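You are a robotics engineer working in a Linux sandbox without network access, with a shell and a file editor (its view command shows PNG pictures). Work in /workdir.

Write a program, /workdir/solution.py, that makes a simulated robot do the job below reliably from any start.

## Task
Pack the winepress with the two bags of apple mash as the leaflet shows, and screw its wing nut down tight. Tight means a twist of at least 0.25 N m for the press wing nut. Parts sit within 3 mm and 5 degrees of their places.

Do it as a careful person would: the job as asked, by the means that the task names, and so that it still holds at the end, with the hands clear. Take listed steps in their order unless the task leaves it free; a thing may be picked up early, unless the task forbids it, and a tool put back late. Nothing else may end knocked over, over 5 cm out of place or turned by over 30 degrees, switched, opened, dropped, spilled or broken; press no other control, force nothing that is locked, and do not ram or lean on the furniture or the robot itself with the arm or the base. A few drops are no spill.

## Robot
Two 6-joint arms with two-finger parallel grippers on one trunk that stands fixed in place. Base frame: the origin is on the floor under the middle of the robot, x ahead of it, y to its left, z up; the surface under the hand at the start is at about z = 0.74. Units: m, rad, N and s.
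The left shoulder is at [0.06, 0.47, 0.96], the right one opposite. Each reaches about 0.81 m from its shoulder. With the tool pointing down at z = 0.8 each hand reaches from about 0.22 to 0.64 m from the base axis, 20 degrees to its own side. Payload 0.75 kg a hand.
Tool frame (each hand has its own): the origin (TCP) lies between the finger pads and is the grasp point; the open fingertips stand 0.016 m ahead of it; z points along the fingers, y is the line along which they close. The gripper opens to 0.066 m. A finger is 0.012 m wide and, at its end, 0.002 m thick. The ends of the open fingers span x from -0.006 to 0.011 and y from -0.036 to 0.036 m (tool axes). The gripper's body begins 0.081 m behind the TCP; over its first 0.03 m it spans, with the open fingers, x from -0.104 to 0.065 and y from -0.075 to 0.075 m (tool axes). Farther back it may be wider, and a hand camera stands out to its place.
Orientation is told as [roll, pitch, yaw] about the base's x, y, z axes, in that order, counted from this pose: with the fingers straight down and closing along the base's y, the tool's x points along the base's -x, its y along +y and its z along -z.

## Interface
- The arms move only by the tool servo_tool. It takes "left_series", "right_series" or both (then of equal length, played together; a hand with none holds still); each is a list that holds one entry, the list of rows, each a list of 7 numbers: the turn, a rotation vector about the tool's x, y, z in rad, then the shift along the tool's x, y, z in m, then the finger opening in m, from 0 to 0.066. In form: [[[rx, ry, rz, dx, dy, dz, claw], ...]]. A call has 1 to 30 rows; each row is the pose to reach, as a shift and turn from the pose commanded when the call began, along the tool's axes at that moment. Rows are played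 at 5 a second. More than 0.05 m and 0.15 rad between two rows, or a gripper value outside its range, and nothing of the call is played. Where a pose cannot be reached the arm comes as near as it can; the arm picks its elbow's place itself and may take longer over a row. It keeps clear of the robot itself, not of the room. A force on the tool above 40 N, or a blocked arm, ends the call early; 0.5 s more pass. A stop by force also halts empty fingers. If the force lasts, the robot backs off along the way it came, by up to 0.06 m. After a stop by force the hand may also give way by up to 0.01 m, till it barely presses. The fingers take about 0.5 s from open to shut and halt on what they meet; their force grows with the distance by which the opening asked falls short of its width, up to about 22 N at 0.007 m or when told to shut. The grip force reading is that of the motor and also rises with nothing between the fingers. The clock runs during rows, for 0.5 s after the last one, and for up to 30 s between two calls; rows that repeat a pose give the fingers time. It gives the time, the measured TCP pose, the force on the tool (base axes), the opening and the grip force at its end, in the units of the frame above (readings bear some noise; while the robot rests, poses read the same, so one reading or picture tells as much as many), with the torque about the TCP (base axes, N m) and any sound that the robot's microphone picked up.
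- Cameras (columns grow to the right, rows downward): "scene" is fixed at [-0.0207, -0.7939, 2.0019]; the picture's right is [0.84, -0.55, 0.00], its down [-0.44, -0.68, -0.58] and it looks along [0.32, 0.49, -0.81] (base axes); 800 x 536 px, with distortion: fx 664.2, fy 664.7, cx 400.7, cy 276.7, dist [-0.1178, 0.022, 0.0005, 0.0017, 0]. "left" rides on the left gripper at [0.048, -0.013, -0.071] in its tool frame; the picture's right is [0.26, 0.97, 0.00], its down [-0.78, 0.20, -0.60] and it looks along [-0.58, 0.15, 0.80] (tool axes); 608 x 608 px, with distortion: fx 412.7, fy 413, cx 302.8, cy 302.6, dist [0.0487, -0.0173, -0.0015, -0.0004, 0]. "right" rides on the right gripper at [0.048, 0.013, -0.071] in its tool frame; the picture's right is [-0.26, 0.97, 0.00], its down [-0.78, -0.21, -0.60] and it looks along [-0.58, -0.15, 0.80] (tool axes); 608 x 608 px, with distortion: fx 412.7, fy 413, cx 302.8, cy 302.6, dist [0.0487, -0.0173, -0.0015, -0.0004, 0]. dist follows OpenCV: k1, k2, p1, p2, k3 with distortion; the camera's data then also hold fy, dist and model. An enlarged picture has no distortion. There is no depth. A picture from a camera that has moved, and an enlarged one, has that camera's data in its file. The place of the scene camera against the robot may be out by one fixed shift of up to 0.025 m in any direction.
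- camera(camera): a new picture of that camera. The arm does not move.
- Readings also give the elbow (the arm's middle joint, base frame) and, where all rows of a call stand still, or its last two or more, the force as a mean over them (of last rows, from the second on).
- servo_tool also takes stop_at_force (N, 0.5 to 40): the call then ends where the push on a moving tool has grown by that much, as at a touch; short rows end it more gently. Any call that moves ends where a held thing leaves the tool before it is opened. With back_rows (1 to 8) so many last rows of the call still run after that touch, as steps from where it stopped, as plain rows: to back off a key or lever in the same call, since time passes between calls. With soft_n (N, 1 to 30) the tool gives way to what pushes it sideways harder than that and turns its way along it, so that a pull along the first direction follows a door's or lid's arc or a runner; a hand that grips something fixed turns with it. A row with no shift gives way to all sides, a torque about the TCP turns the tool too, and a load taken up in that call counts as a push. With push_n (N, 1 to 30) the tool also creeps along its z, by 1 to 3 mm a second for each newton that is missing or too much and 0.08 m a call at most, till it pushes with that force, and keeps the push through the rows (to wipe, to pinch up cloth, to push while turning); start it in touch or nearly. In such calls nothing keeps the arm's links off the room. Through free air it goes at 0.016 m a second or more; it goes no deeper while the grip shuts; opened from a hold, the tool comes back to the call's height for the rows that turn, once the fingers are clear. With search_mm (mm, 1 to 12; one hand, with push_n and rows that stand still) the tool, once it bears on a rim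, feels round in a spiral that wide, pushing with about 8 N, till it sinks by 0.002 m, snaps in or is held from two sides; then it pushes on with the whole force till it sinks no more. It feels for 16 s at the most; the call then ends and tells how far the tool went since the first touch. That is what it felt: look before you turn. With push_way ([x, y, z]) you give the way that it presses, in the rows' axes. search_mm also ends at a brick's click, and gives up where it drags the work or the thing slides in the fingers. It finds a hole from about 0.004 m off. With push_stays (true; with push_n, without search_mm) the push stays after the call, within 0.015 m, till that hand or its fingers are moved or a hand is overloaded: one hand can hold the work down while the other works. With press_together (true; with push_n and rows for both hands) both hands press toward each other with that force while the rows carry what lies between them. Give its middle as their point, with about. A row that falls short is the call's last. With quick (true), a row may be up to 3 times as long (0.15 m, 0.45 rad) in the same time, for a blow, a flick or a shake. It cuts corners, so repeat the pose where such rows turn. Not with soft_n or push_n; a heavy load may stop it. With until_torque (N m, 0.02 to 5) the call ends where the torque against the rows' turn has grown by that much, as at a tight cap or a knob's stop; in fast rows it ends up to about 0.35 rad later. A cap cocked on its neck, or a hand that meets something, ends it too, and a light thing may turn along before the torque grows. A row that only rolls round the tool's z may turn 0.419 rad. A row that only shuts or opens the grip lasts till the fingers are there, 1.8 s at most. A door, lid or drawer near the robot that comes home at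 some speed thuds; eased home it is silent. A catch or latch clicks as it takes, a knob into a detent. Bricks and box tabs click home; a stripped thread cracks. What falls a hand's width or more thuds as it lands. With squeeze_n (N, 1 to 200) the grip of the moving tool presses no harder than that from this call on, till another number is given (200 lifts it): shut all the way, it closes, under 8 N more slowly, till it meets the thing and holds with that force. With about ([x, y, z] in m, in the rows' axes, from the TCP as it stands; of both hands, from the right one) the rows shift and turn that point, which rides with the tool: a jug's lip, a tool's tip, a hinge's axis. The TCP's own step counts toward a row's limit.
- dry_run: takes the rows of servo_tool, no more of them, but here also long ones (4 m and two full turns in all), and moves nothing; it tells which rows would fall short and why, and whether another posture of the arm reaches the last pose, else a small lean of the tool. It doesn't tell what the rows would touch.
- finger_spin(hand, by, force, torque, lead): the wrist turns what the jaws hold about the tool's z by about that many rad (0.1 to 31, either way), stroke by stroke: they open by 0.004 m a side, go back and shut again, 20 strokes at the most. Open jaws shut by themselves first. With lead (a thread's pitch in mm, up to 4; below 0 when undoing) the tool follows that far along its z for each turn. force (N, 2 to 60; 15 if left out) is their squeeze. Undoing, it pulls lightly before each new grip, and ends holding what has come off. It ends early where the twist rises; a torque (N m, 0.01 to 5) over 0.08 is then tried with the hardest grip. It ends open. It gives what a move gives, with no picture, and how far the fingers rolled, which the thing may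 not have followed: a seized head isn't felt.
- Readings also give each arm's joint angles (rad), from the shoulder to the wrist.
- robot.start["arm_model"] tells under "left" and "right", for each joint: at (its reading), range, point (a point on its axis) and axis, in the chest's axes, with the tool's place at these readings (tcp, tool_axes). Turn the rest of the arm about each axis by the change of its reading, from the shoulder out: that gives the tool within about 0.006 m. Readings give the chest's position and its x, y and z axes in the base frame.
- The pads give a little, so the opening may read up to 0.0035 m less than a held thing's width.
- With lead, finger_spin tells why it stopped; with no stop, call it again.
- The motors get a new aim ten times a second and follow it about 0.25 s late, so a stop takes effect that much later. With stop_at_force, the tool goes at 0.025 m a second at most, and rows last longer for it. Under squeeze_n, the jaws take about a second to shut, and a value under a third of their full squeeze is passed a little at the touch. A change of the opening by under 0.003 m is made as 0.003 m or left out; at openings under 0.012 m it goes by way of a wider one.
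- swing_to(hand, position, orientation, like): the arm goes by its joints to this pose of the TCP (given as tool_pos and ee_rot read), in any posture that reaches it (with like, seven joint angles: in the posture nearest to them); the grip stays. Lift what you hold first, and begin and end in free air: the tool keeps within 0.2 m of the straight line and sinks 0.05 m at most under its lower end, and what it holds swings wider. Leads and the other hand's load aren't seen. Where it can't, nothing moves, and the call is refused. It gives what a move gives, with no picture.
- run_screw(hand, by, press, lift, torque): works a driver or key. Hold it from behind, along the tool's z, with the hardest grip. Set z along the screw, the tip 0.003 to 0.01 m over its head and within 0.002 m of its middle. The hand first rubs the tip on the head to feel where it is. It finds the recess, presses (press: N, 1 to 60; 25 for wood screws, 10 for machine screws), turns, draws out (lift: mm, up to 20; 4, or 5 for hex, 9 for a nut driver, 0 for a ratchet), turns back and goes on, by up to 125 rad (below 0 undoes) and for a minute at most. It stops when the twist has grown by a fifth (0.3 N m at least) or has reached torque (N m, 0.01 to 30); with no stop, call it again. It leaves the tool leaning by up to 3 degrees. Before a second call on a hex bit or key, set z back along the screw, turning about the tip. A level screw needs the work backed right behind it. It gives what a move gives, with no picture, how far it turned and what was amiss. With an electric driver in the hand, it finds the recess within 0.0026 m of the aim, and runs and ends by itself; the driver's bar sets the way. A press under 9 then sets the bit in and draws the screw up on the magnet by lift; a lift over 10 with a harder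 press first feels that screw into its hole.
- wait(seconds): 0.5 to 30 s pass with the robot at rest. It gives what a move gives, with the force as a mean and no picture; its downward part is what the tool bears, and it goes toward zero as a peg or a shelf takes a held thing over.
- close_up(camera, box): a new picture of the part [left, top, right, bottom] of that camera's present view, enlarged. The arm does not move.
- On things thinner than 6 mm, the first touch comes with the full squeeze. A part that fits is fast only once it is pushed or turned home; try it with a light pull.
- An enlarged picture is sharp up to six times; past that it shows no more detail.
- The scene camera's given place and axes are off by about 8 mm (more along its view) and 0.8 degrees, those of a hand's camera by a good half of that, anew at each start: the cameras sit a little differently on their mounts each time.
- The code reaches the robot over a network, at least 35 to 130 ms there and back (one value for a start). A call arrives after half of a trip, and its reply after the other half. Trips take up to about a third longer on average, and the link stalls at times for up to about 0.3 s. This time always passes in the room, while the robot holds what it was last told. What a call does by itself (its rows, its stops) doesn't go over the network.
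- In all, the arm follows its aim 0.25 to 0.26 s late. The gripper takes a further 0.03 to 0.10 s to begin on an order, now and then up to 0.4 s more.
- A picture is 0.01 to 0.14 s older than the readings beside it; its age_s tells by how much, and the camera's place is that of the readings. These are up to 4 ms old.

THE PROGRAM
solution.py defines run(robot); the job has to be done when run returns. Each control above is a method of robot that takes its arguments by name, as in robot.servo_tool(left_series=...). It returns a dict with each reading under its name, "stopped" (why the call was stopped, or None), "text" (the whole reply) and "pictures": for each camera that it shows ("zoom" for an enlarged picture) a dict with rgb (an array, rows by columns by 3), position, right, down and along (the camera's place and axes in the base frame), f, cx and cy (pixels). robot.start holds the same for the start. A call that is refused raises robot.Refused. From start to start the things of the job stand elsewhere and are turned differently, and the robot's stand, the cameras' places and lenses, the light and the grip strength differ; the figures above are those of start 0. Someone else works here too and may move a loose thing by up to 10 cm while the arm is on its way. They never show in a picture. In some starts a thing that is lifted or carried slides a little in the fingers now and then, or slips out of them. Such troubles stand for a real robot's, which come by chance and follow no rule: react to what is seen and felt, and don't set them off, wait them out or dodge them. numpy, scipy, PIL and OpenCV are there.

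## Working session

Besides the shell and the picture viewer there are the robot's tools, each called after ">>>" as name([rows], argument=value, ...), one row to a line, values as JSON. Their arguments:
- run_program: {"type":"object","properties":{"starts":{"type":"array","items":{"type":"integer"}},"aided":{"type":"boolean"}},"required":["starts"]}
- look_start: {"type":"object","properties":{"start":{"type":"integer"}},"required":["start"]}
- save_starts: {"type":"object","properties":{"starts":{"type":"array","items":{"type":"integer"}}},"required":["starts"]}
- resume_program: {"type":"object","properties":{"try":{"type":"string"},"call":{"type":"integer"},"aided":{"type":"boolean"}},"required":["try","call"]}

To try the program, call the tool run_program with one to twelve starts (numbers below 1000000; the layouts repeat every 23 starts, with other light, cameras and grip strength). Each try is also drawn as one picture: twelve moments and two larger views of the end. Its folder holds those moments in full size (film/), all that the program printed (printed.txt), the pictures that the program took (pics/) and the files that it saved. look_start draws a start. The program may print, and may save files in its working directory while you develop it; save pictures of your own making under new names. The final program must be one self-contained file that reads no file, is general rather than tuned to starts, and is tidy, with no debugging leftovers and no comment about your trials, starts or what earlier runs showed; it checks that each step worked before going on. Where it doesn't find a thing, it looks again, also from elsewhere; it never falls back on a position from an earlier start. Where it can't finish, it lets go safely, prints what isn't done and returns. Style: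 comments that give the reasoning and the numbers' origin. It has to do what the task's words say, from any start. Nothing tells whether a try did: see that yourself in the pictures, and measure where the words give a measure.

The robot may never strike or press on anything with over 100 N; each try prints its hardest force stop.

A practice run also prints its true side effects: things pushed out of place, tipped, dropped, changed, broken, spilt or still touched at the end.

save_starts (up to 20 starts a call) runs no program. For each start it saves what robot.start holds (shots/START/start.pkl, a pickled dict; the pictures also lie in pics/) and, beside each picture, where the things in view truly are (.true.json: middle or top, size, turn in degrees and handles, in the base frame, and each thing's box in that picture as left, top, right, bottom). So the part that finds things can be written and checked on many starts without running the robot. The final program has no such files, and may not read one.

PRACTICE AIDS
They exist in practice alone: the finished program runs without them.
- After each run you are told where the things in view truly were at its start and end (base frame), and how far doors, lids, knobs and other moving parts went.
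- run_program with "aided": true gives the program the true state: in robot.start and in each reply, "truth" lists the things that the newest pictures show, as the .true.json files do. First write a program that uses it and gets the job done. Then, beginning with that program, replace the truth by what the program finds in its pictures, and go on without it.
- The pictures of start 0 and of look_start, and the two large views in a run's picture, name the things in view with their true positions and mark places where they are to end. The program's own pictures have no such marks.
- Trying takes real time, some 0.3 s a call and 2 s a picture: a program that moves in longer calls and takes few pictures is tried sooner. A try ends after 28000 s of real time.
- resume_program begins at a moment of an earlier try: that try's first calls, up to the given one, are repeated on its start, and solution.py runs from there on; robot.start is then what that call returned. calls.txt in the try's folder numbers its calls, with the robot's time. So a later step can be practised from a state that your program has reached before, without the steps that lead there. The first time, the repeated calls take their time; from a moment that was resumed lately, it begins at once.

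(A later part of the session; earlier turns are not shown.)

>>> run_program(starts=[102,104,105,106,107,108], aided=true)

```text
start 102: the program ran to its end; ended at 2463 s after 1694 calls; force stops 0; side effects: none; picture: runs/024_start102/film.png
truly, at the start (base frame, m): apple mash bag middle [0.308, -0.018, 0.774], turned -134.0 degrees; basket half middle [0.603, 0.026, 0.785], turned -88.0 degrees; locking pin middle [0.36, -0.329, 0.768], turned -121.0 degrees; press board middle [0.327, 0.204, 0.755], turned -131.0 degrees; press block middle [0.417, -0.472, 0.751], turned 3.0 degrees; press block middle [0.379, -0.538, 0.751], turned 23.0 degrees; apple mash bag middle [0.462, 0.156, 0.774], turned 132.0 degrees; basket half middle [0.579, -0.236, 0.785], turned 93.0 degrees; locking pin middle [0.333, -0.373, 0.768], turned -121.0 degrees; press board middle [0.555, 0.276, 0.755], turned 28.0 degrees; press block middle [0.558, -0.473, 0.751], turned 27.0 degrees; press block middle [0.318, -0.221, 0.751], turned 77.0 degrees; press wing nut middle [0.456, -0.309, 0.757], turned -81.0 degrees; pin holder middle [0.346, -0.351, 0.755], turned -121.0 degrees
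truly, at the end (base frame, m): apple mash bag middle [0.48, -0.099, 0.838], turned -91.0 degrees; basket half middle [0.486, -0.1, 0.841], turned -90.0 degrees; locking pin middle [0.451, -0.176, 0.884], turned 88.0 degrees; press board middle [0.421, -0.1, 0.887], turned 90.0 degrees; press block middle [0.45, -0.127, 0.913], turned 179.0 degrees; press block middle [0.45, -0.071, 0.913], turned 179.0 degrees; apple mash bag middle [0.42, -0.1, 0.838], turned 90.0 degrees; basket half middle [0.415, -0.1, 0.841], turned 90.0 degrees; locking pin middle [0.45, -0.025, 0.884], turned 89.0 degrees; press board middle [0.478, -0.1, 0.887], turned -90.0 degrees; press block middle [0.422, -0.099, 0.935], turned 88.0 degrees; press block middle [0.478, -0.099, 0.935], turned 89.0 degrees; press wing nut middle [0.45, -0.1, 0.963], turned -139.0 degrees
Trying again: the bag is not where it was.
Trying again: the pin does not go home.
Trying again: the pin is not where it was.
The wing nut is tight, at about 0.43 N m.

start 104: the program ran to its end; ended at 3426 s after 2052 calls; force stops 0; side effects: none; picture: runs/024_start104/film.png
truly, at the start (base frame, m): apple mash bag middle [0.381, 0.069, 0.774], turned 90.0 degrees; basket half middle [0.675, 0.107, 0.785], turned -5.0 degrees; locking pin middle [0.357, -0.266, 0.768], turned -73.0 degrees; press board middle [0.394, 0.287, 0.755], turned -131.0 degrees; press block middle [0.512, -0.443, 0.751], turned -7.0 degrees; press block middle [0.471, -0.311, 0.751], turned 164.0 degrees; apple mash bag middle [0.494, 0.059, 0.774], turned -30.0 degrees; basket half middle [0.597, -0.186, 0.785], turned 69.0 degrees; locking pin middle [0.372, -0.316, 0.768], turned -73.0 degrees; press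 board middle [0.637, 0.208, 0.755], turned 24.0 degrees; press block middle [0.548, -0.53, 0.751], turned -150.0 degrees; press block middle [0.582, -0.336, 0.751], turned -140.0 degrees; press wing nut middle [0.364, -0.098, 0.757], turned 78.0 degrees; pin holder middle [0.365, -0.291, 0.755], turned -73.0 degrees
truly, at the end (base frame, m): apple mash bag middle [0.47, -0.1, 0.838], turned 90.0 degrees; basket half middle [0.535, -0.1, 0.841], turned -89.0 degrees; locking pin middle [0.501, -0.175, 0.884], turned 88.0 degrees; press board middle [0.472, -0.099, 0.887], turned 89.0 degrees; press block middle [0.473, -0.098, 0.935], turned -92.0 degrees; press block middle [0.499, -0.126, 0.913], turned -3.0 degrees; apple mash bag middle [0.531, -0.1, 0.838], turned -90.0 degrees; basket half middle [0.465, -0.099, 0.841], turned 90.0 degrees; locking pin middle [0.499, -0.024, 0.884], turned 90.0 degrees; press board middle [0.528, -0.101, 0.887], turned -90.0 degrees; press block middle [0.501, -0.072, 0.913], turned 178.0 degrees; press block middle [0.528, -0.099, 0.935], turned -92.0 degrees; press wing nut middle [0.5, -0.1, 0.963], turned 41.0 degrees
Trying again: the right arm was stopped: stopped in row 6 (right hand): the force on the tool changed by as much as was asked; the commanded pose now lies on the row's line, as far along as the tool got.
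Trying again: the right arm was stopped: stopped in row 8 (right hand): the force on the tool changed by as much as was asked; the commanded pose now lies on the row's line, as far along as the tool got.
Trying again: the fingers closed to 0 mm on the block.
The wing nut is tight, at about 0.45 N m.

start 105: the program ran to its end; ended at 2728 s after 1913 calls; force stops 1, the hardest at 42 N; side effects: none; picture: runs/024_start105/film.png
truly, at the start (base frame, m): apple mash bag middle [0.342, 0.001, 0.774], turned 103.0 degrees; basket half middle [0.623, 0.059, 0.785], turned -125.0 degrees; locking pin middle [0.331, -0.209, 0.768], turned -77.0 degrees; press board middle [0.356, 0.249, 0.755], turned 113.0 degrees; press block middle [0.409, -0.333, 0.751], turned 172.0 degrees; press block middle [0.655, -0.449, 0.751], turned -27.0 degrees; apple mash bag middle [0.481, 0.092, 0.774], turned -126.0 degrees; basket half middle [0.652, -0.279, 0.785], turned 77.0 degrees; locking pin middle [0.342, -0.259, 0.768], turned -77.0 degrees; press board middle [0.555, 0.218, 0.755], turned 177.0 degrees; press block middle [0.376, -0.509, 0.751], turned 173.0 degrees; press block middle [0.464, -0.408, 0.751], turned 153.0 degrees; press wing nut middle [0.528, -0.236, 0.757], turned 88.0 degrees; pin holder middle [0.336, -0.234, 0.755], turned -77.0 degrees
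truly, at the end (base frame, m): apple mash bag middle [0.47, -0.101, 0.838], turned 90.0 degrees; basket half middle [0.535, -0.1, 0.841], turned -90.0 degrees; locking pin middle [0.5, -0.175, 0.884], turned -90.0 degrees; press board middle [0.471, -0.099, 0.887], turned 90.0 degrees; press block middle [0.499, -0.072, 0.913], turned 0.0 degrees; press block middle [0.472, -0.101, 0.935], turned 89.0 degrees; apple mash bag middle [0.53, -0.1, 0.838], turned -89.0 degrees; basket half middle [0.465, -0.1, 0.841], turned 90.0 degrees; locking pin middle [0.5, -0.025, 0.884], turned 90.0 degrees; press board middle [0.528, -0.101, 0.887], turned -90.0 degrees; press block middle [0.499, -0.127, 0.913], turned 0.0 degrees; press block middle [0.529, -0.099, 0.935], turned 90.0 degrees; press wing nut middle [0.5, -0.1, 0.963], turned 50.0 degrees; pin holder middle [0.336, -0.234, 0.755], turned -77.0 degrees
Trying again: the pin does not lie in the hand as it should.
Trying again: the pin is not where it was.
Trying again: the pin does not go home.
Trying again: the wing nut is not where it was.
The wing nut is tight, at about 0.42 N m.

start 106: the program ran to its end; ended at 1814 s after 1305 calls; force stops 0; side effects: none; picture: runs/024_start106/film.png
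truly, at the start (base frame, m): apple mash bag middle [0.589, 0.121, 0.774], turned -91.0 degrees; basket half middle [0.665, 0.259, 0.785], turned 90.0 degrees; locking pin middle [0.329, -0.192, 0.768], turned -95.0 degrees; press board middle [0.409, 0.34, 0.755], turned 15.0 degrees; press block middle [0.364, -0.452, 0.751], turned 128.0 degrees; press block middle [0.553, -0.384, 0.751], turned -25.0 degrees; apple mash bag middle [0.325, 0.161, 0.774], turned 133.0 degrees; basket half middle [0.593, -0.135, 0.785], turned -97.0 degrees; locking pin middle [0.324, -0.244, 0.768], turned -95.0 degrees; press board middle [0.471, 0.182, 0.755], turned -20.0 degrees; press block middle [0.295, -0.016, 0.751], turned 145.0 degrees; press block middle [0.537, -0.462, 0.751], turned -152.0 degrees; press wing nut middle [0.452, -0.264, 0.757], turned 121.0 degrees; pin holder middle [0.327, -0.218, 0.755], turned -95.0 degrees
truly, at the end (base frame, m): apple mash bag middle [0.481, -0.05, 0.838], turned -90.0 degrees; basket half middle [0.415, -0.051, 0.841], turned 90.0 degrees; locking pin middle [0.449, -0.125, 0.884], turned 91.0 degrees; press board middle [0.31, -0.115, 0.755], turned 120.0 degrees; press block middle [0.364, -0.452, 0.751], turned 128.0 degrees; press block middle [0.553, -0.384, 0.751], turned -25.0 degrees; apple mash bag middle [0.421, -0.05, 0.838], turned 90.0 degrees; basket half middle [0.485, -0.05, 0.841], turned -90.0 degrees; locking pin middle [0.457, 0.08, 0.744], turned -1.0 degrees; press board middle [0.471, 0.182, 0.755], turned -20.0 degrees; press block middle [0.295, -0.016, 0.751], turned 145.0 degrees; press block middle [0.537, -0.462, 0.751], turned -152.0 degrees; press wing nut middle [0.452, -0.265, 0.757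], turned 121.0 degrees; pin holder middle [0.327, -0.218, 0.755], turned -95.0 degrees
Trying again: the pin is not where it was.
Trying again: the pin is not where it was.
Trying again: no grasp reaches a pin.
Trying again: no grasp reaches a pin.
Trying again: no grasp reaches a pin.
Trying again: no grasp reaches a pin.
Trying again: no grasp reaches a pin.
Trying again: no grasp reaches a pin.
Trying again: no grasp reaches a pin.
Trying again: no grasp reaches a pin.
Trying again: no grasp reaches a pin.
Trying again: no grasp reaches a pin.
Trying again: no grasp reaches a pin.
Trying again: no grasp reaches a pin.
Trying again: no grasp reaches a pin.
Trying again: no grasp reaches a pin.
Trying again: no grasp reaches a pin.
Stopping: it did not work out after many tries.
Not done: a pin is not in its place.
Not done: a board is not in its place.
Not done: a board is not in its place.
Not done: a block is not in its place.
Not done: a block is not in its place.
Not done: a block is not in its place.
Not done: a block is not in its place.
Not done: the wing nut is not tight.

start 107: the program ran to its end; ended at 2538 s after 1635 calls; force stops 0; side effects: none; picture: runs/024_start107/film.png
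truly, at the start (base frame, m): apple mash bag middle [0.329, -0.179, 0.774], turned 167.0 degrees; basket half middle [0.667, 0.208, 0.785], turned 173.0 degrees; locking pin middle [0.37, -0.257, 0.768], turned -94.0 degrees; press board middle [0.323, 0.157, 0.755], turned 116.0 degrees; press block middle [0.288, -0.359, 0.751], turned 111.0 degrees; press block middle [0.635, -0.453, 0.751], turned -32.0 degrees; apple mash bag middle [0.46, 0.094, 0.774], turned -111.0 degrees; basket half middle [0.593, -0.058, 0.785], turned 110.0 degrees; locking pin middle [0.366, -0.309, 0.768], turned -94.0 degrees; press board middle [0.507, 0.218, 0.755], turned 3.0 degrees; press block middle [0.39, -0.476, 0.751], turned 89.0 degrees; press block middle [0.549, -0.56, 0.751], turned 93.0 degrees; press wing nut middle [0.477, -0.239, 0.757], turned -96.0 degrees; pin holder middle [0.368, -0.283, 0.755], turned -94.0 degrees
truly, at the end (base frame, m): apple mash bag middle [0.419, -0.101, 0.838], turned 91.0 degrees; basket half middle [0.415, -0.1, 0.841], turned 90.0 degrees; locking pin middle [0.509, -0.21, 0.747], turned 60.0 degrees; press board middle [0.323, 0.157, 0.755], turned 116.0 degrees; press block middle [0.288, -0.359, 0.751], turned 111.0 degrees; press block middle [0.635, -0.453, 0.751], turned -32.0 degrees; apple mash bag middle [0.48, -0.099, 0.838], turned -90.0 degrees; basket half middle [0.485, -0.101, 0.841], turned -89.0 degrees; locking pin middle [0.352, -0.162, 0.744], turned -63.0 degrees; press board middle [0.507, 0.218, 0.755], turned 3.0 degrees; press block middle [0.39, -0.476, 0.751], turned 89.0 degrees; press block middle [0.549, -0.56, 0.751], turned 93.0 degrees; press wing nut middle [0.477, -0.239, 0.757], turned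 -96.0 degrees
Trying again: the bag is not where it was.
Trying again: the bag is not where it was.
Trying again: the bag is not where it was.
Trying again: the bag is not where it was.
Trying again: the bag is not where it was.
Trying again: the bag is not where it was.
Trying again: the bag is not where it was.
Trying again: the bag is not where it was.
Trying again: the bag is not where it was.
Trying again: the bag is not where it was.
Trying again: the bag is not where it was.
Trying again: the bag is not where it was.
Trying again: the bag is not where it was.
Trying again: the bag is not where it was.
Trying again: the bag is not where it was.
Trying again: the bag is not where it was.
Trying again: the bag is not where it was.
Trying again: the bag is not where it was.
Trying again: the bag is not where it was.
Trying again: the bag is not where it was.
Trying again: the pin is not where it was.
Trying again: the pin is not where it was.
Trying again: no grasp reaches a pin.
Trying again: no grasp reaches a pin.
Trying again: no grasp reaches a pin.
Trying again: no grasp reaches a pin.
Trying again: no grasp reaches a pin.
Trying again: no grasp reaches a pin.
Trying again: no grasp reaches a pin.
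Trying again: no grasp reaches a pin.
Trying again: no grasp reaches a pin.
Trying again: no grasp reaches a pin.
Trying again: no grasp reaches a pin.
Trying again: no grasp reaches a pin.
Trying again: no grasp reaches a pin.
Trying again: no grasp reaches a pin.
Trying again: no grasp reaches a pin.
Trying again: no grasp reaches a pin.
Stopping: it did not work out after many tries.
Not done: a pin is not in its place.
Not done: a pin is not in its place.
Not done: a board is not in its place.
Not done: a board is not in its place.
Not done: a block is not in its place.
Not done: a block is not in its place.
Not done: a block is not in its place.
Not done: a block is not in its place.
Not done: the wing nut is not tight.

start 108: the program ran to its end; ended at 2274 s after 1425 calls; force stops 0; side effects: cider block is still touched; picture: runs/024_start108/film.png
truly, at the start (base frame, m): apple mash bag middle [0.33, 0.026, 0.774], turned -97.0 degrees; basket half middle [0.501, 0.198, 0.785], turned -68.0 degrees; locking pin middle [0.386, -0.129, 0.768], turned -95.0 degrees; press board middle [0.37, 0.416, 0.755], turned -93.0 degrees; press block middle [0.354, -0.359, 0.751], turned 111.0 degrees; press block middle [0.422, -0.454, 0.751], turned -23.0 degrees; apple mash bag middle [0.656, 0.339, 0.774], turned 21.0 degrees; basket half middle [0.612, -0.152, 0.785], turned 23.0 degrees; locking pin middle [0.382, -0.181, 0.768], turned -95.0 degrees; press board middle [0.349, 0.267, 0.755], turned 60.0 degrees; press block middle [0.432, -0.342, 0.751], turned -90.0 degrees; press block middle [0.599, -0.378, 0.751], turned 177.0 degrees; press wing nut middle [0.532, -0.286, 0.757], turned -16.0 degrees; pin holder middle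 [0.384, -0.155, 0.755], turned -95.0 degrees
truly, at the end (base frame, m): apple mash bag middle [0.53, 0.001, 0.838], turned -90.0 degrees; basket half middle [0.537, -0.001, 0.841], turned -91.0 degrees; locking pin middle [0.5, -0.076, 0.884], turned -88.0 degrees; press board middle [0.529, 0.001, 0.887], turned -90.0 degrees; press block middle [0.5, 0.028, 0.913], turned -180.0 degrees; press block middle [0.541, 0.006, 1.027], turned -91.0 degrees; apple mash bag middle [0.47, 0.001, 0.838], turned 90.0 degrees; basket half middle [0.466, -0.001, 0.841], turned 90.0 degrees; locking pin middle [0.502, 0.075, 0.884], turned -90.0 degrees; press board middle [0.472, 0.001, 0.887], turned 90.0 degrees; press block middle [0.5, -0.028, 0.913], turned -180.0 degrees; press block middle [0.472, -0.001, 0.935], turned -90.0 degrees; press wing nut middle [0.532, -0.286, 0.757], turned -16.0 degrees; pin holder middle [0.383, -0.154, 0.755], turned -95.0 degrees; leaflet middle [0.859, 0.018, 0.873], turned -96.0 degrees
e block.
Trying again: there is no free spot for the block.
Trying again: there is no free spot for the block.
Trying again: there is no free spot for the block.
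Trying again: there is no free spot for the block.
Trying again: there is no free spot for the block.
Trying again: there is no free spot for the block.
Trying again: there is no free spot for the block.
Trying again: there is no free spot for the block.
Trying again: there is no free spot for the block.
Trying again: there is no free spot for the block.
Trying again: there is no free spot for the block.
Trying again: there is no free spot for the block.
Trying again: there is no free spot for the block.
Trying again: there is no free spot for the block.
Trying again: there is no free spot for the block.
Trying again: there is no free spot for the block.
Trying again: there is no free spot for the block.
Trying again: there is no free spot for the block.
Trying again: there is no free spot for the block.
Trying again: there is no free spot for the block.
Trying again: there is no free spot for the block.
Trying again: there is no free spot for the block.
Trying again: there is no free spot for the block.
Trying again: there is no free spot for the block.
Trying again: there is no free spot for the block.
Trying again: there is no free spot for the block.
Trying again: there is no free spot for the block.
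Trying again: there is no free spot for the block.
Trying again: there is no free spot for the block.
Trying again: there is no free spot for the block.
Trying again: there is no free spot for the block.
Trying again: there is no free spot for the block.
Trying again: there is no free spot for the block.
Trying again: there is no free spot for the block.
Trying again: there is no free spot for the block.
Trying again: there is no free spot for the block.
Trying again: there is no free spot for the block.
Trying again: there is no free spot for the block.
Trying again: there is no free spot for the block.
Trying again: there is no free spot for the block.
Trying again: there is no free spot for the block.
Trying again: there is no free spot for the block.
Trying again: there is no free spot for the block.
Stopping: it did not work out after many tries.
Could not draw back: there is no free spot for the block.
Could not draw back: there is no free spot for the block.
Could not draw back: there is no free spot for the block.
Not done: a block is not in its place.
Not done: the wing nut is not tight.
```

```bash
cd /workdir && ls src dev tools && wc -l src/* && ls runs | tail -12
```

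```text
dev:
acc.py
armfit.py
ba.py
base0.py
cam0.py
cam_true.py
colours.pkl
crankx.py
env.py
exam.py
exam_all.py
exp_cal.py
exp_nut.py
exp_run.py
exp_tuck.py
hist.py
hook.py
inject.txt
kin0.py
off.py
par1.pkl
par2.pkl
par3.pkl
par3_old.pkl
plan_dry.py
presses.pkl
rel.py
resume.txt
scene_test.py
scenecams.pkl
shapes_p.py
slides.py
survey_test.py
top.py
util.py
views2.pkl

src:
10_math.py
20_solid.py
25_parts.py
35_view.py
40_fit.py
45_search.py
50_arm.py
55_kinds.py
60_room.py
65_plan.py
70_bench.py
75_crank.py
80_job.py

tools:
build.py
crops.py
ed.py
mont.py
show.sh
    86 src/10_math.py
   103 src/20_solid.py
    86 src/25_parts.py
    96 src/35_view.py
   210 src/40_fit.py
   178 src/45_search.py
   231 src/50_arm.py
   120 src/55_kinds.py
   167 src/60_room.py
   207 src/65_plan.py
   427 src/70_bench.py
   137 src/75_crank.py
   404 src/80_job.py
  2452 total
021_start4601
021_start4604
021_start4607
021_start4613
022_start102
023_start102
024_start102
024_start104
024_start105
024_start106
024_start107
024_start108
```

```bash
cd /workdir && cat src/70_bench.py
```

```text
# ---------------------------------------------------------------- knowing where everything is

def spread_of(across, up, tilt, yaw):
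    return np.array([across * MM, across * MM, up * MM, tilt * DEG, tilt * DEG, yaw * DEG])


def as_hiders(bodies):
    return [Body(body.shape, body.pose) for body in bodies]


def loosen(views, spot):
    """Let a fit correct these hand cameras by what the arm's model may be out, a hand's length away."""
    for view in views:
        view.camera.expect(view.camera.guess, spread_of(1.5, 1.5, 0.3, 0.3), pose(spot))


class Bench:
    """The work top as the program knows it. The press, where the scene camera first sees it, fixes
    the frame; each arm is then calibrated against the press."""

    def __init__(self, robot):
        self.robot, self.arms = robot, [Arm(robot, name) for name in ("left", "right")]
        self.scene = Node(stated_pose(robot.start["pictures"]["scene"]))
        self.fixtures, self.things, self.chance = [], [], np.random.default_rng(0)
        self.mishaps = []               # spots at which something was lost sight of

    def other(self, arm):
        return self.arms[arm is self.arms[0]]

    def bodies(self, without=()):
        return self.fixtures + [thing for thing in self.things if thing not in without]

    def room(self, arm, without=(), alone=True):
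        return Room(arm, self.bodies([*without, arm.load]) + ([] if alone else self.other(arm).bodies()), self.area)

    # -- moving about

    def travel(self, arm, goal, berth=WIDE):
        arm.fix, arm.watching = np.eye(4), False
        for q in self.room(arm, alone=False).route(goal, berth):
            arm.follow([q], 0.35 if arm.load else 0.8)

    def park(self, arm):
        if abs(arm.goal - arm.parked).max() > 0.1:
            self.travel(arm, arm.parked)

    def viewpoints(self, arm, spot, distances, berth, also=()):
        """Clear postures in which the hand's camera sees a spot, above the fingers in its picture."""
        count, chance, room = 1500, self.chance, self.room(arm, alone=False)
        away = unit(chance.normal(0, 0.6, (count, 3)) + UP + unit(arm.base[:3, 3] - spot) * 0.6)
        right = unit(np.cross(away, chance.normal(size=(count, 3))))
        cameras = pose(spot + away * chance.uniform(*distances, (count, 1)),
                       np.stack([right, np.cross(right, away), -away], -1) @ about(0, -14 * DEG))
        tools = cameras @ inv(arm.mount)
        q = arm.joints(tools)[(strain(arm, [tools, tools]) < 0.5) & (tools[:, 2, 2] < -0.4)][:160]
        room.bodies += also
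        return q[room.clearance(q, arm.opening, fine=False, far=berth + MM) > berth] if len(q) else q

    def watch(self, arm, targets):
        """One picture tells a held part's distance poorly, and the fingers hide much of it. So post the
        other hand where it sees most of the part at these poses, and across this hand's line of sight."""
        watcher, shape, tools = self.other(arm), arm.load.shape, targets @ inv(arm.grip)
        hands = [arm.bodies(arm.joints(tool)) for tool in (*tools, backed(tools[-1], LOOK))]
        spot, points = apply(targets[-1], shape.middle), shape.cloud(shape.radius / 5)
        watcher.opening = WIDE_OPEN
        options = self.viewpoints(watcher, spot, (0.17, 0.27), 0.025, sum(hands, []))

        def merit(q):
            eye = (watcher.tool(q) @ watcher.mount)[:3, 3]
            shown = [np.mean(trace([Body(shape, at), *hand, *self.bodies([arm.load])], eye, unit(apply(at, points) - eye))[1] == 0)
                     for at, hand in list(zip(targets, hands))[-2:]]
            return sum(shown) * norm(np.cross(unit(eye - spot), unit((tools[-1] @ arm.mount)[:3, 3] - spot))) / norm(eye - spot)

        if len(options):
            self.travel(watcher, max(options, key=merit))
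            watcher.watching = True

    # -- pictures

    def overview(self, sharp=False):
        """The scene camera's view; a sharp one is pieced together from four enlarged quarters."""
        whole = self.robot.camera(camera="scene")["pictures"]["scene"]
        height, width = whole["rgb"].shape[:2]
        boxes = [[int(v) for v in (x * width, y * height, (x + 0.51) * width, (y + 0.51) * height)]
                 for x in (0, 0.49) for y in (0, 0.49)] if sharp else []
        view = stitched(whole, [self.robot.close_up(camera="scene", box=box)["pictures"]["zoom"] for box in boxes], self.scene)
        view.blockers = [body for arm in self.arms for body in arm.bodies()]
        view.gain = view.focal * MM / (self.scene.pose[2, 3] - TABLE) * 0.8
        return view

    def look(self, arm, spot):
        """The hand camera's view, from where the arm's model puts it."""
        view = View(self.robot.camera(camera=arm.name)["pictures"][arm.name], Node(arm.tool() @ arm.mount))
        view.riders, view.blockers = arm.fingers(inv(arm.mount)), self.other(arm).bodies()
        view.gain = view.focal * MM / max(norm(spot - view.camera.pose[:3, 3]), 0.09)
        return view

    def refit(self, views, spot, across, thing=None, within=0.16):
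        """Fit the loose parts near a spot to the hand's views. The arm's own error is taken up by
        the parts, so that they are right as seen from this hand."""
        near = [t for t in self.things if t is thing or not t.place and norm(t.middle - spot) < within]
        for t in near:
            t.expect(t.pose, spread_of(across, 1.3, 0.5, across) if t.upright and not self.held(t) else spread_of(*[across] * 4))
        every = fit(views, self.bodies(), (2 * across, across, 2))
        for t in near:
            count, share = support(every, t)
            t.expect(t.pose if count > 25 and share > 0.55 else t.guess)
        return every

    def locate(self, thing, views, across):
        count, share = support(self.refit(views, thing.middle, across, thing), thing)
        if count < 25 or share < 0.55:
            self.lose(thing)
            raise Trouble(f"the {thing.kind.name} is not where it was")

    def views_of_press(self, arm, doubtful=None):
        """This hand's view and the watching one's, their cameras corrected against the press. The arm's model
        is good to about 0.7 mm at the fingertips. The parts in the press may have been nudged, so they are fitted too."""
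        lookers, views = [arm] + [self.other(arm)] * self.other(arm).watching, []
        for looker, slack in zip(lookers, (0.7, 1.5)):
            looker.fix = np.eye(4)
            spot = apply(arm.tool(), PAD)
            views.append(self.look(looker, spot))
            views[-1].camera.expect(views[-1].camera.pose, spread_of(slack, slack, 0.25, 0.25), pose(spot))
        seated = [t for t in self.things if t.place and t.resting and t is not doubtful]
        for t in seated:
            t.expect(t.pose, spread_of(1.2, 0.05, 0.05, 1))
        others = as_hiders(t for t in self.things if t not in seated and t is not arm.load)
        if arm.load:                    # seen by both cameras, it ties them together
            others.append(Body(arm.load.shape, arm.tool() @ arm.grip, spread_of(2, 2, 2, 2), arm.load.rough))
        every = fit(views, self.fixtures + seated + others, (5, 2))
        for t in seated:
            count, share = support(every, t)
            t.expect(t.pose if count > 60 and share > 0.7 else t.guess)
        arm.fix = views[0].camera.pose @ inv(views[0].camera.guess)
        for view in views:
            view.camera.expect(view.camera.pose)
        return views

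    def see_load(self, arm, views):
        """Find how the held part lies in the hand. The pads fix it across the closing line, but it may slide
        along them and pivot. It is expected where it was last known for sure, unless another pose is plainly better."""
        tool, load, sure = arm.tool(), arm.load, len(views) > 1
        hiders = as_hiders(self.bodies([load]))

        def tried(start, slack, reaches):
            body = Body(load.shape, tool @ arm.gripped, rough=load.rough)
            body.expect(body.pose, np.array([slack * MM, 0.7 * MM, slack * MM, DEG, 1.5 * slack * DEG, 2 * DEG]), tool @ pose(PAD))
            body.pose = tool @ start
            count, share = support(fit(views, [body] + hiders, reaches), body)
            return share * min(count / 20, 1), inv(tool) @ body.pose

        share, grip = tried(arm.grip, 2.5 if sure else 1.5, (4, 1.5))
        if share < min(arm.grip_seen - 0.06, 0.85):
            pivots = [pose(PAD) @ pose(rot=about(1, angle * DEG)) @ pose(-PAD) @ arm.grip for angle in (0, 10, -10, 20, -20)]
            other = max((tried(start, 5, (10, 5, 1.5)) for start in pivots), key=lambda result: result[0])
            if other[0] > max(share + 0.06, 0.62):
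                (share, grip), sure = other, True
        if share > 0.5:
            arm.grip, arm.grip_seen, arm.gripped = grip, share, grip if sure else arm.gripped
        load.expect(tool @ arm.grip)
        return share > 0.5

    def inspect(self, thing, views):
        """Fit a part that has been put in: once level on its seat, which gives the sharper answer,
        and once free. It rests on its seat unless the free fit matches clearly better."""
        seated = flat(*thing.middle[:2], thing.place.frame[2, 3], yaw_of(thing.pose)) @ pose(-thing.shape.middle * (1, 1, 0))
        results = []
        for at, spread, bonus in ((seated, spread_of(3, 0.1, 0.1, 3), 0.1), (thing.pose, spread_of(3, 3, 3, 3), 0)):
            thing.expect(at, spread)
            results.append((support(fit(views, self.bodies(), (7, 3, 1.5)), thing)[1] + bonus, bonus > 0, thing.pose))
        share, level, at = max(results, key=lambda result: result[0])
        thing.expect(at)
        thing.resting = level or thing.kind is NUTS and at[2, 3] < seated[2, 3]      # it may be some way down its thread
        if share < 0.6:
            self.lose(thing)
        return share >= 0.6

    def undisturbed(self):
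        """Whether the scene camera shows no bare table where a loose part should lie."""
        view = self.overview()
        # The scene camera's error moves the outlines by some millimetres, so only table well clear of anything counts.
        green = ndimage.minimum_filter(colour_chances(view.rgb)[..., GREEN], int(12 * view.gain) | 1)
        for thing in (t for t in self.things if not t.place and t.kind is not PINS):
            pixels = view.project(apply(thing.pose, thing.shape.cloud(9 * MM)))
            pixels = pixels[view.inside(pixels)]
            pixels = pixels[trace([thing] + view.hiders, self.scene.pose[:3, 3], view.rays(pixels))[1] == 0].round().astype(int)
            if len(pixels) > 10 and green[pixels[:, 1], pixels[:, 0]].mean() > 0.55:
                return False
        return True

    # -- when something is not where it was

    def missing(self, kind):
        return kind.count - sum(thing.kind is kind for thing in self.things)

    def held(self, thing):
        return any(arm.load is thing for arm in self.arms)

    def lose(self, thing):
        if self.held(thing):
            return
        self.things.remove(thing)
        self.mishaps.append(thing.middle)
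        for pin in [t for t in self.things if thing.kind is HOLDERS and t.kind is PINS and norm(t.middle - thing.middle) < 0.05]:
            self.things.remove(pin)

    def survey(self):
        """Strike out the loose parts that the scene camera no longer shows, then look for all that
        is missing: where it was last seen, where the scene camera hints, and all round the press."""
        for arm in self.arms:
            self.park(arm)
        view, ring = self.overview(sharp=True), [about(2, angle) @ (0.15, 0, 0) for angle in np.arange(6) * 60 * DEG]
        for thing in [t for t in self.things if not t.place and t.kind is not PINS]:
            trial = Body(thing.shape, thing.pose, spread_of(5, 1, 1, 4), thing.rough)
            count, share = support(fit([view], [trial] + as_hiders(self.bodies([thing])), (8, 4)), trial)
            if count > 12 and share < 0.6:
                self.lose(thing)
        evidence, seen = Evidence(view, self.bodies(), self.area), []
        top = apply(self.press.pose, (0, 0, 0.13))
        hints = [spot for kind in filter(self.missing, KINDS) for spot in evidence.leads(kind.shape)]
        below = [np.r_[spot[:2], TABLE + 0.02] for spot in self.mishaps]
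        if any(norm((spot - top)[:2]) < 0.16 and spot[2] > TABLE + 0.06 for spot in self.mishaps):
            self.check_press()
        for spot in hints[:1] + below + hints[1:] + [top, *apply(self.press.pose, ring)]:
            if any(map(self.missing, KINDS)) and all(norm(spot - other) > 0.05 for other in seen):
                self.examine(spot)
                seen.append(spot)
        self.mishaps = []

    def look_round(self, spot, distances):
        """Up to three views of a spot: from above, and from two sides that differ as much as may be."""
        offers = []
        for arm in self.arms:
            arm.opening = WIDE_OPEN
            options = self.viewpoints(arm, spot, distances, 0.035)
            sides = unit((arm.tool(options) @ arm.mount)[:, :3, 3] - spot)
            steep = sides[:, 2] > min(0.72, np.median(np.r_[sides[:, 2], 0]))
            offers.append((np.sum(sides[:, 2] > 0.72) - 100 * norm(arm.base[:3, 3] - spot), arm, options[steep], sides[steep]))
        _, arm, options, sides = max(offers, key=lambda offer: offer[0])
        self.park(self.other(arm))
        views = []
        for _ in range(min(len(options), 3)):
            used = [unit(view.camera.pose[:3, 3] - spot) for view in views]
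            self.travel(arm, options[(np.minimum(norm(sides[:, None] - used).min(1), 0.7) if used else sides[:, 2]).argmax()])
            views.append(self.look(arm, spot))
        return views

    def check_press(self):
        """Measure the parts in the press once more, now from above and with no hand in the way."""
        spot = apply(self.press.pose, (0, 0, 0.13))
        views = self.look_round(spot, (0.19, 0.25))
        self.inspect_all(views, spot)
        for thing in self.things:
            thing.checked = True

    def inspect_all(self, views, spot):
        seated = [t for t in self.things if t.place and t.kind is not NUTS]
        for t in seated:
            t.expect(t.pose, spread_of(2, 0.1, 0.1, 2) if t.resting else spread_of(3, 3, 3, 3))
        loosen(views, spot)
        every = fit(views, self.fixtures + seated + as_hiders(t for t in self.things if t not in seated), (6, 3, 1.5))
        for view in views:
            view.camera.expect(view.camera.pose)
        plain = [t for t in seated if support(every, t)[0] > (40 if t.kind is PINS else 120)]
        for t in seated:
            t.expect(t.pose if t in plain else t.guess)
        for t in plain:
            self.inspect(t, views)

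    def examine(self, spot):
        """Add the missing parts that lie near a spot."""
        views = self.look_round(spot, (0.24, 0.32))
        if views:
            self.refit(views, spot, 5)
            self.add_missing(views, spot)

    def add_missing(self, views, spot):
        for kind in KINDS:
            for _ in range(self.missing(kind)):
                thing = self.make_out(kind, views, spot)
                if thing is None:
                    break
                self.things.append(thing)
                for place in self.vacancies(kind):
                    if offset(kind.shape, thing.pose, place.target(place.nearest_turn(thing.pose))) < (18 if kind is NUTS else 12) * MM:
                        thing.place = place
                        self.inspect(thing, views)
                        break

    def vacancies(self, kind):
        return [p for places in self.steps for p in places if p.kind is kind and not any(t.place is p for t in self.things)]

    def make_out(self, kind, views, spot):
        """The part of this kind that the views show near a spot, lying in any attitude, or None."""
        shape, hiders = kind.shape, as_hiders(self.bodies())
        evidences = [Evidence(view, hiders, self.area) for view in views]
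        usual = [place.target(place.turns[0]) for place in self.vacancies(kind)]
        usual += [t.pose @ hole for t in self.things for hole in HOLES if t.kind is HOLDERS and kind is PINS]
        flips = [pose(shape.middle, about(axis, np.pi)) @ pose(-shape.middle) for axis in range(3)]

        def tried(at):
            thing = Thing(kind, at)
            thing.expect(at, spread_of(6, 6, 8, 8), pose(thing.middle))
            loosen(views, thing.middle)
            count, share = support(fit(views, [thing] + hiders, (9, 4, 2)), thing)
            points = apply(thing.pose, shape.cloud(shape.radius / 9))[None].astype(np.float32)
            sound = (gaps_to(points[0, :, None], hiders, MM) < -4 * MM).mean() < 0.2
            stray = sum(evidence.cover(shape, points)[0] for evidence in evidences) / (len(views) * shape.radius ** 2)
            for view in views:
                view.camera.expect(view.camera.guess)
            return count * (share - 0.4) * (1 if sound and stray > 0.05 else 0.01), thing, count * (share - 0.6) > 8 and sound and stray > 0.05

        starts = [settled(shape, at) for at in tumbled(shape, evidences, spot, self.chance)]
        starts += [at for at in usual if norm(at[:3, 3] - spot) < 0.2]
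        best = max((tried(at) for at in starts), key=lambda result: result[0])
        # The best may still be the wrong way round, or caught on a neighbouring edge.
        jolts = [step(self.chance.normal(0, (0.08 * shape.radius,) * 3 + (0.08, 0.08, 0.2))) for _ in range(10)]
        for change in flips + jolts:
            best = max(best, tried(settled(shape, best[1].pose @ change)), key=lambda result: result[0])
        _, thing, plain = best
        at = thing.pose @ flips[0] if kind.two_faced and thing.pose[2, 2] < 0 else thing.pose
        middle = apply(at, shape.middle)
        if at[2, 2] > np.cos(5 * DEG) and abs(at[2, 3] - TABLE) < 8 * MM:
            at = pose(middle, about(2, yaw_of(at))) @ pose(-shape.middle)
        thing.expect(at)
        return thing if plain else None

    # -- at the start

    def set_up(self):
        for arm in self.arms:
            arm.anchor()
            arm.follow([arm.parked])
        view = self.overview(sharp=True)
        self.area = table_area(view)
        self.find_fixtures(view)
        self.steps = leaflet_steps(self.press.pose)
        self.find_parts(view)
        views = [view]
        for arm in self.arms:
            self.see_fingers(arm)
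            views += self.calibrate(arm)
            self.park(arm)
        # The hands' views also put the loose parts right, and through them the scene camera.
        self.scene.expect(self.scene.pose, spread_of(10, 15, 1, 1.5), self.press.pose)
        for across in (7, 4):
            self.refit(views, self.press.pose[:3, 3], across, within=1.0)
        self.scene.expect(self.scene.pose)
        self.area = table_area(view)

    def find_fixtures(self, view):
        evidence = Evidence(view, [], self.area)
        found = evidence.matches(PRESS, tries=3)
        if not found or found[0][0] < 0.3:
            raise Trouble("the press is not in sight")
        # Its three feet fit in three ways; the spout and the rib tell which is right.
        options = [Body(PRESS, found[0][1] @ flat(yaw=yaw), spread_of(8, 0.01, 0.01, 8), 0.3 * MM) for yaw in (0, 120 * DEG, -120 * DEG)]
        self.press = max(options, key=lambda body: np.prod(support(fit([view], [body], (12, 6, 4)), body)))
        self.press.expect(self.press.pose)
        evidence.account_for([self.press])
        self.fixtures = [self.press] + [Body(LEAFLET, at) for _, at in evidence.matches(LEAFLET, tries=3)[:1]]

    def find_parts(self, view):
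        """The parts that stand upright on the table. The surest go first, and what they account
        for is no longer mistaken for a piece of their neighbours in the second round."""
        for least in (0.45, 0.25):
            evidence, found = Evidence(view, self.bodies(), self.area), []
            hiders = as_hiders(self.bodies())
            for kind in filter(self.missing, KINDS[:-1]):
                shape = FULL_HOLDER if kind is HOLDERS else kind.shape
                for score, at in evidence.matches(shape, kind.period)[:kind.count + 3]:
                    body = Body(shape, at, spread_of(5, 0.01, 0.01, 6), kind.rough)
                    count, share = support(fit([view], [body] + hiders, (8, 4)), body)
                    found += [(score * share, kind, body.pose)] if count * (share - 0.6) > 3 else []
            for merit, kind, at in sorted(found, key=lambda match: -match[0] * match[1].shape.radius ** 0.5):
                points = apply(at, kind.shape.cloud(9 * MM))[:, None].astype(np.float32)
                if merit > least and self.missing(kind) and (gaps_to(points, self.bodies(), MM) < 0).mean() < 0.1:
                    self.things.append(Thing(kind, at))
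        self.things += [Thing(PINS, thing.pose @ hole) for thing in self.things if thing.kind is HOLDERS for hole in HOLES]

    def see_fingers(self, arm):
        """Where the camera sits on the hand, from how it sees the fingertips at two openings."""
        for opening in (0.024, WIDE_OPEN):
            arm.set_fingers(opening)
            view = self.look(arm, arm.tool()[:3, 3])
            tool = arm.tool()
            tips = arm.fingers(tool, FINGER_TIPS, rough=0.3 * MM)
            view.riders, view.blockers = [], arm.fingers(tool, FINGER_ROOTS)
            results = []
            for depth in (0, 8 * MM, -8 * MM):
                view.camera.expect(tool @ arm.mount @ flat(z=depth), spread_of(7, 7, 0.7, 0.7))
                _, share = support(fit([view], tips, (14, 8, 4, 1.5)), *tips)
                results.append((share, inv(tool) @ view.camera.pose, view.camera.information))
            share, mount, information = max(results, key=lambda result: result[0])
            if share > 0.7:
                arm.sightings.append((None, mount, information))
                arm.calibrate()

    def calibrate(self, arm):
        """Look at the press from postures that differ as much as may be. Until the first looks
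        have told otherwise, the hand may be 6 degrees and several centimetres from its readings.
        Returns the views."""
        postures, views = [], []
        for _ in range(14):
            rough = len(postures) < 2
            berth = (0.09, 0.06, 0.04)[min(len(postures), 2)]
            spot = apply(self.press.pose, (0, 0, 0.07))
            options = self.viewpoints(arm, spot, (0.3, 0.45) if rough else (0.22, 0.4), berth)
            novelty = norm((options[:, None] - np.array(postures or [arm.goal])) * (2, 2, 2, 1, 1, 0.3)).min(1)
            self.travel(arm, options[novelty.argmax() if postures else novelty.argsort()[self.chance.integers(5)]], berth)
            view = self.look(arm, spot)
            view.camera.expect(view.camera.pose, spread_of(*((30, 30, 6, 6) if rough else (10, 10, 2, 2))))
            align(view, self.bodies(), (14 if rough else 5) * DEG, (10 if rough else 3) * DEG)
            count, share = support(fit([view], self.fixtures + as_hiders(self.things), (25, 12, 5, 2)), self.press)
            if count > 100 and share > 0.55:
                arm.sightings.append((arm.q, view.camera.pose, view.camera.information))
                arm.calibrate()
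                postures.append(arm.q)
                views.append(view)
            if len(postures) == 7:
                for q, view in zip(postures, views):
                    view.camera.expect(arm.tool(q) @ arm.mount)
                return views
        raise Trouble(f"the {arm.name} hand's camera does not make out the press")
```

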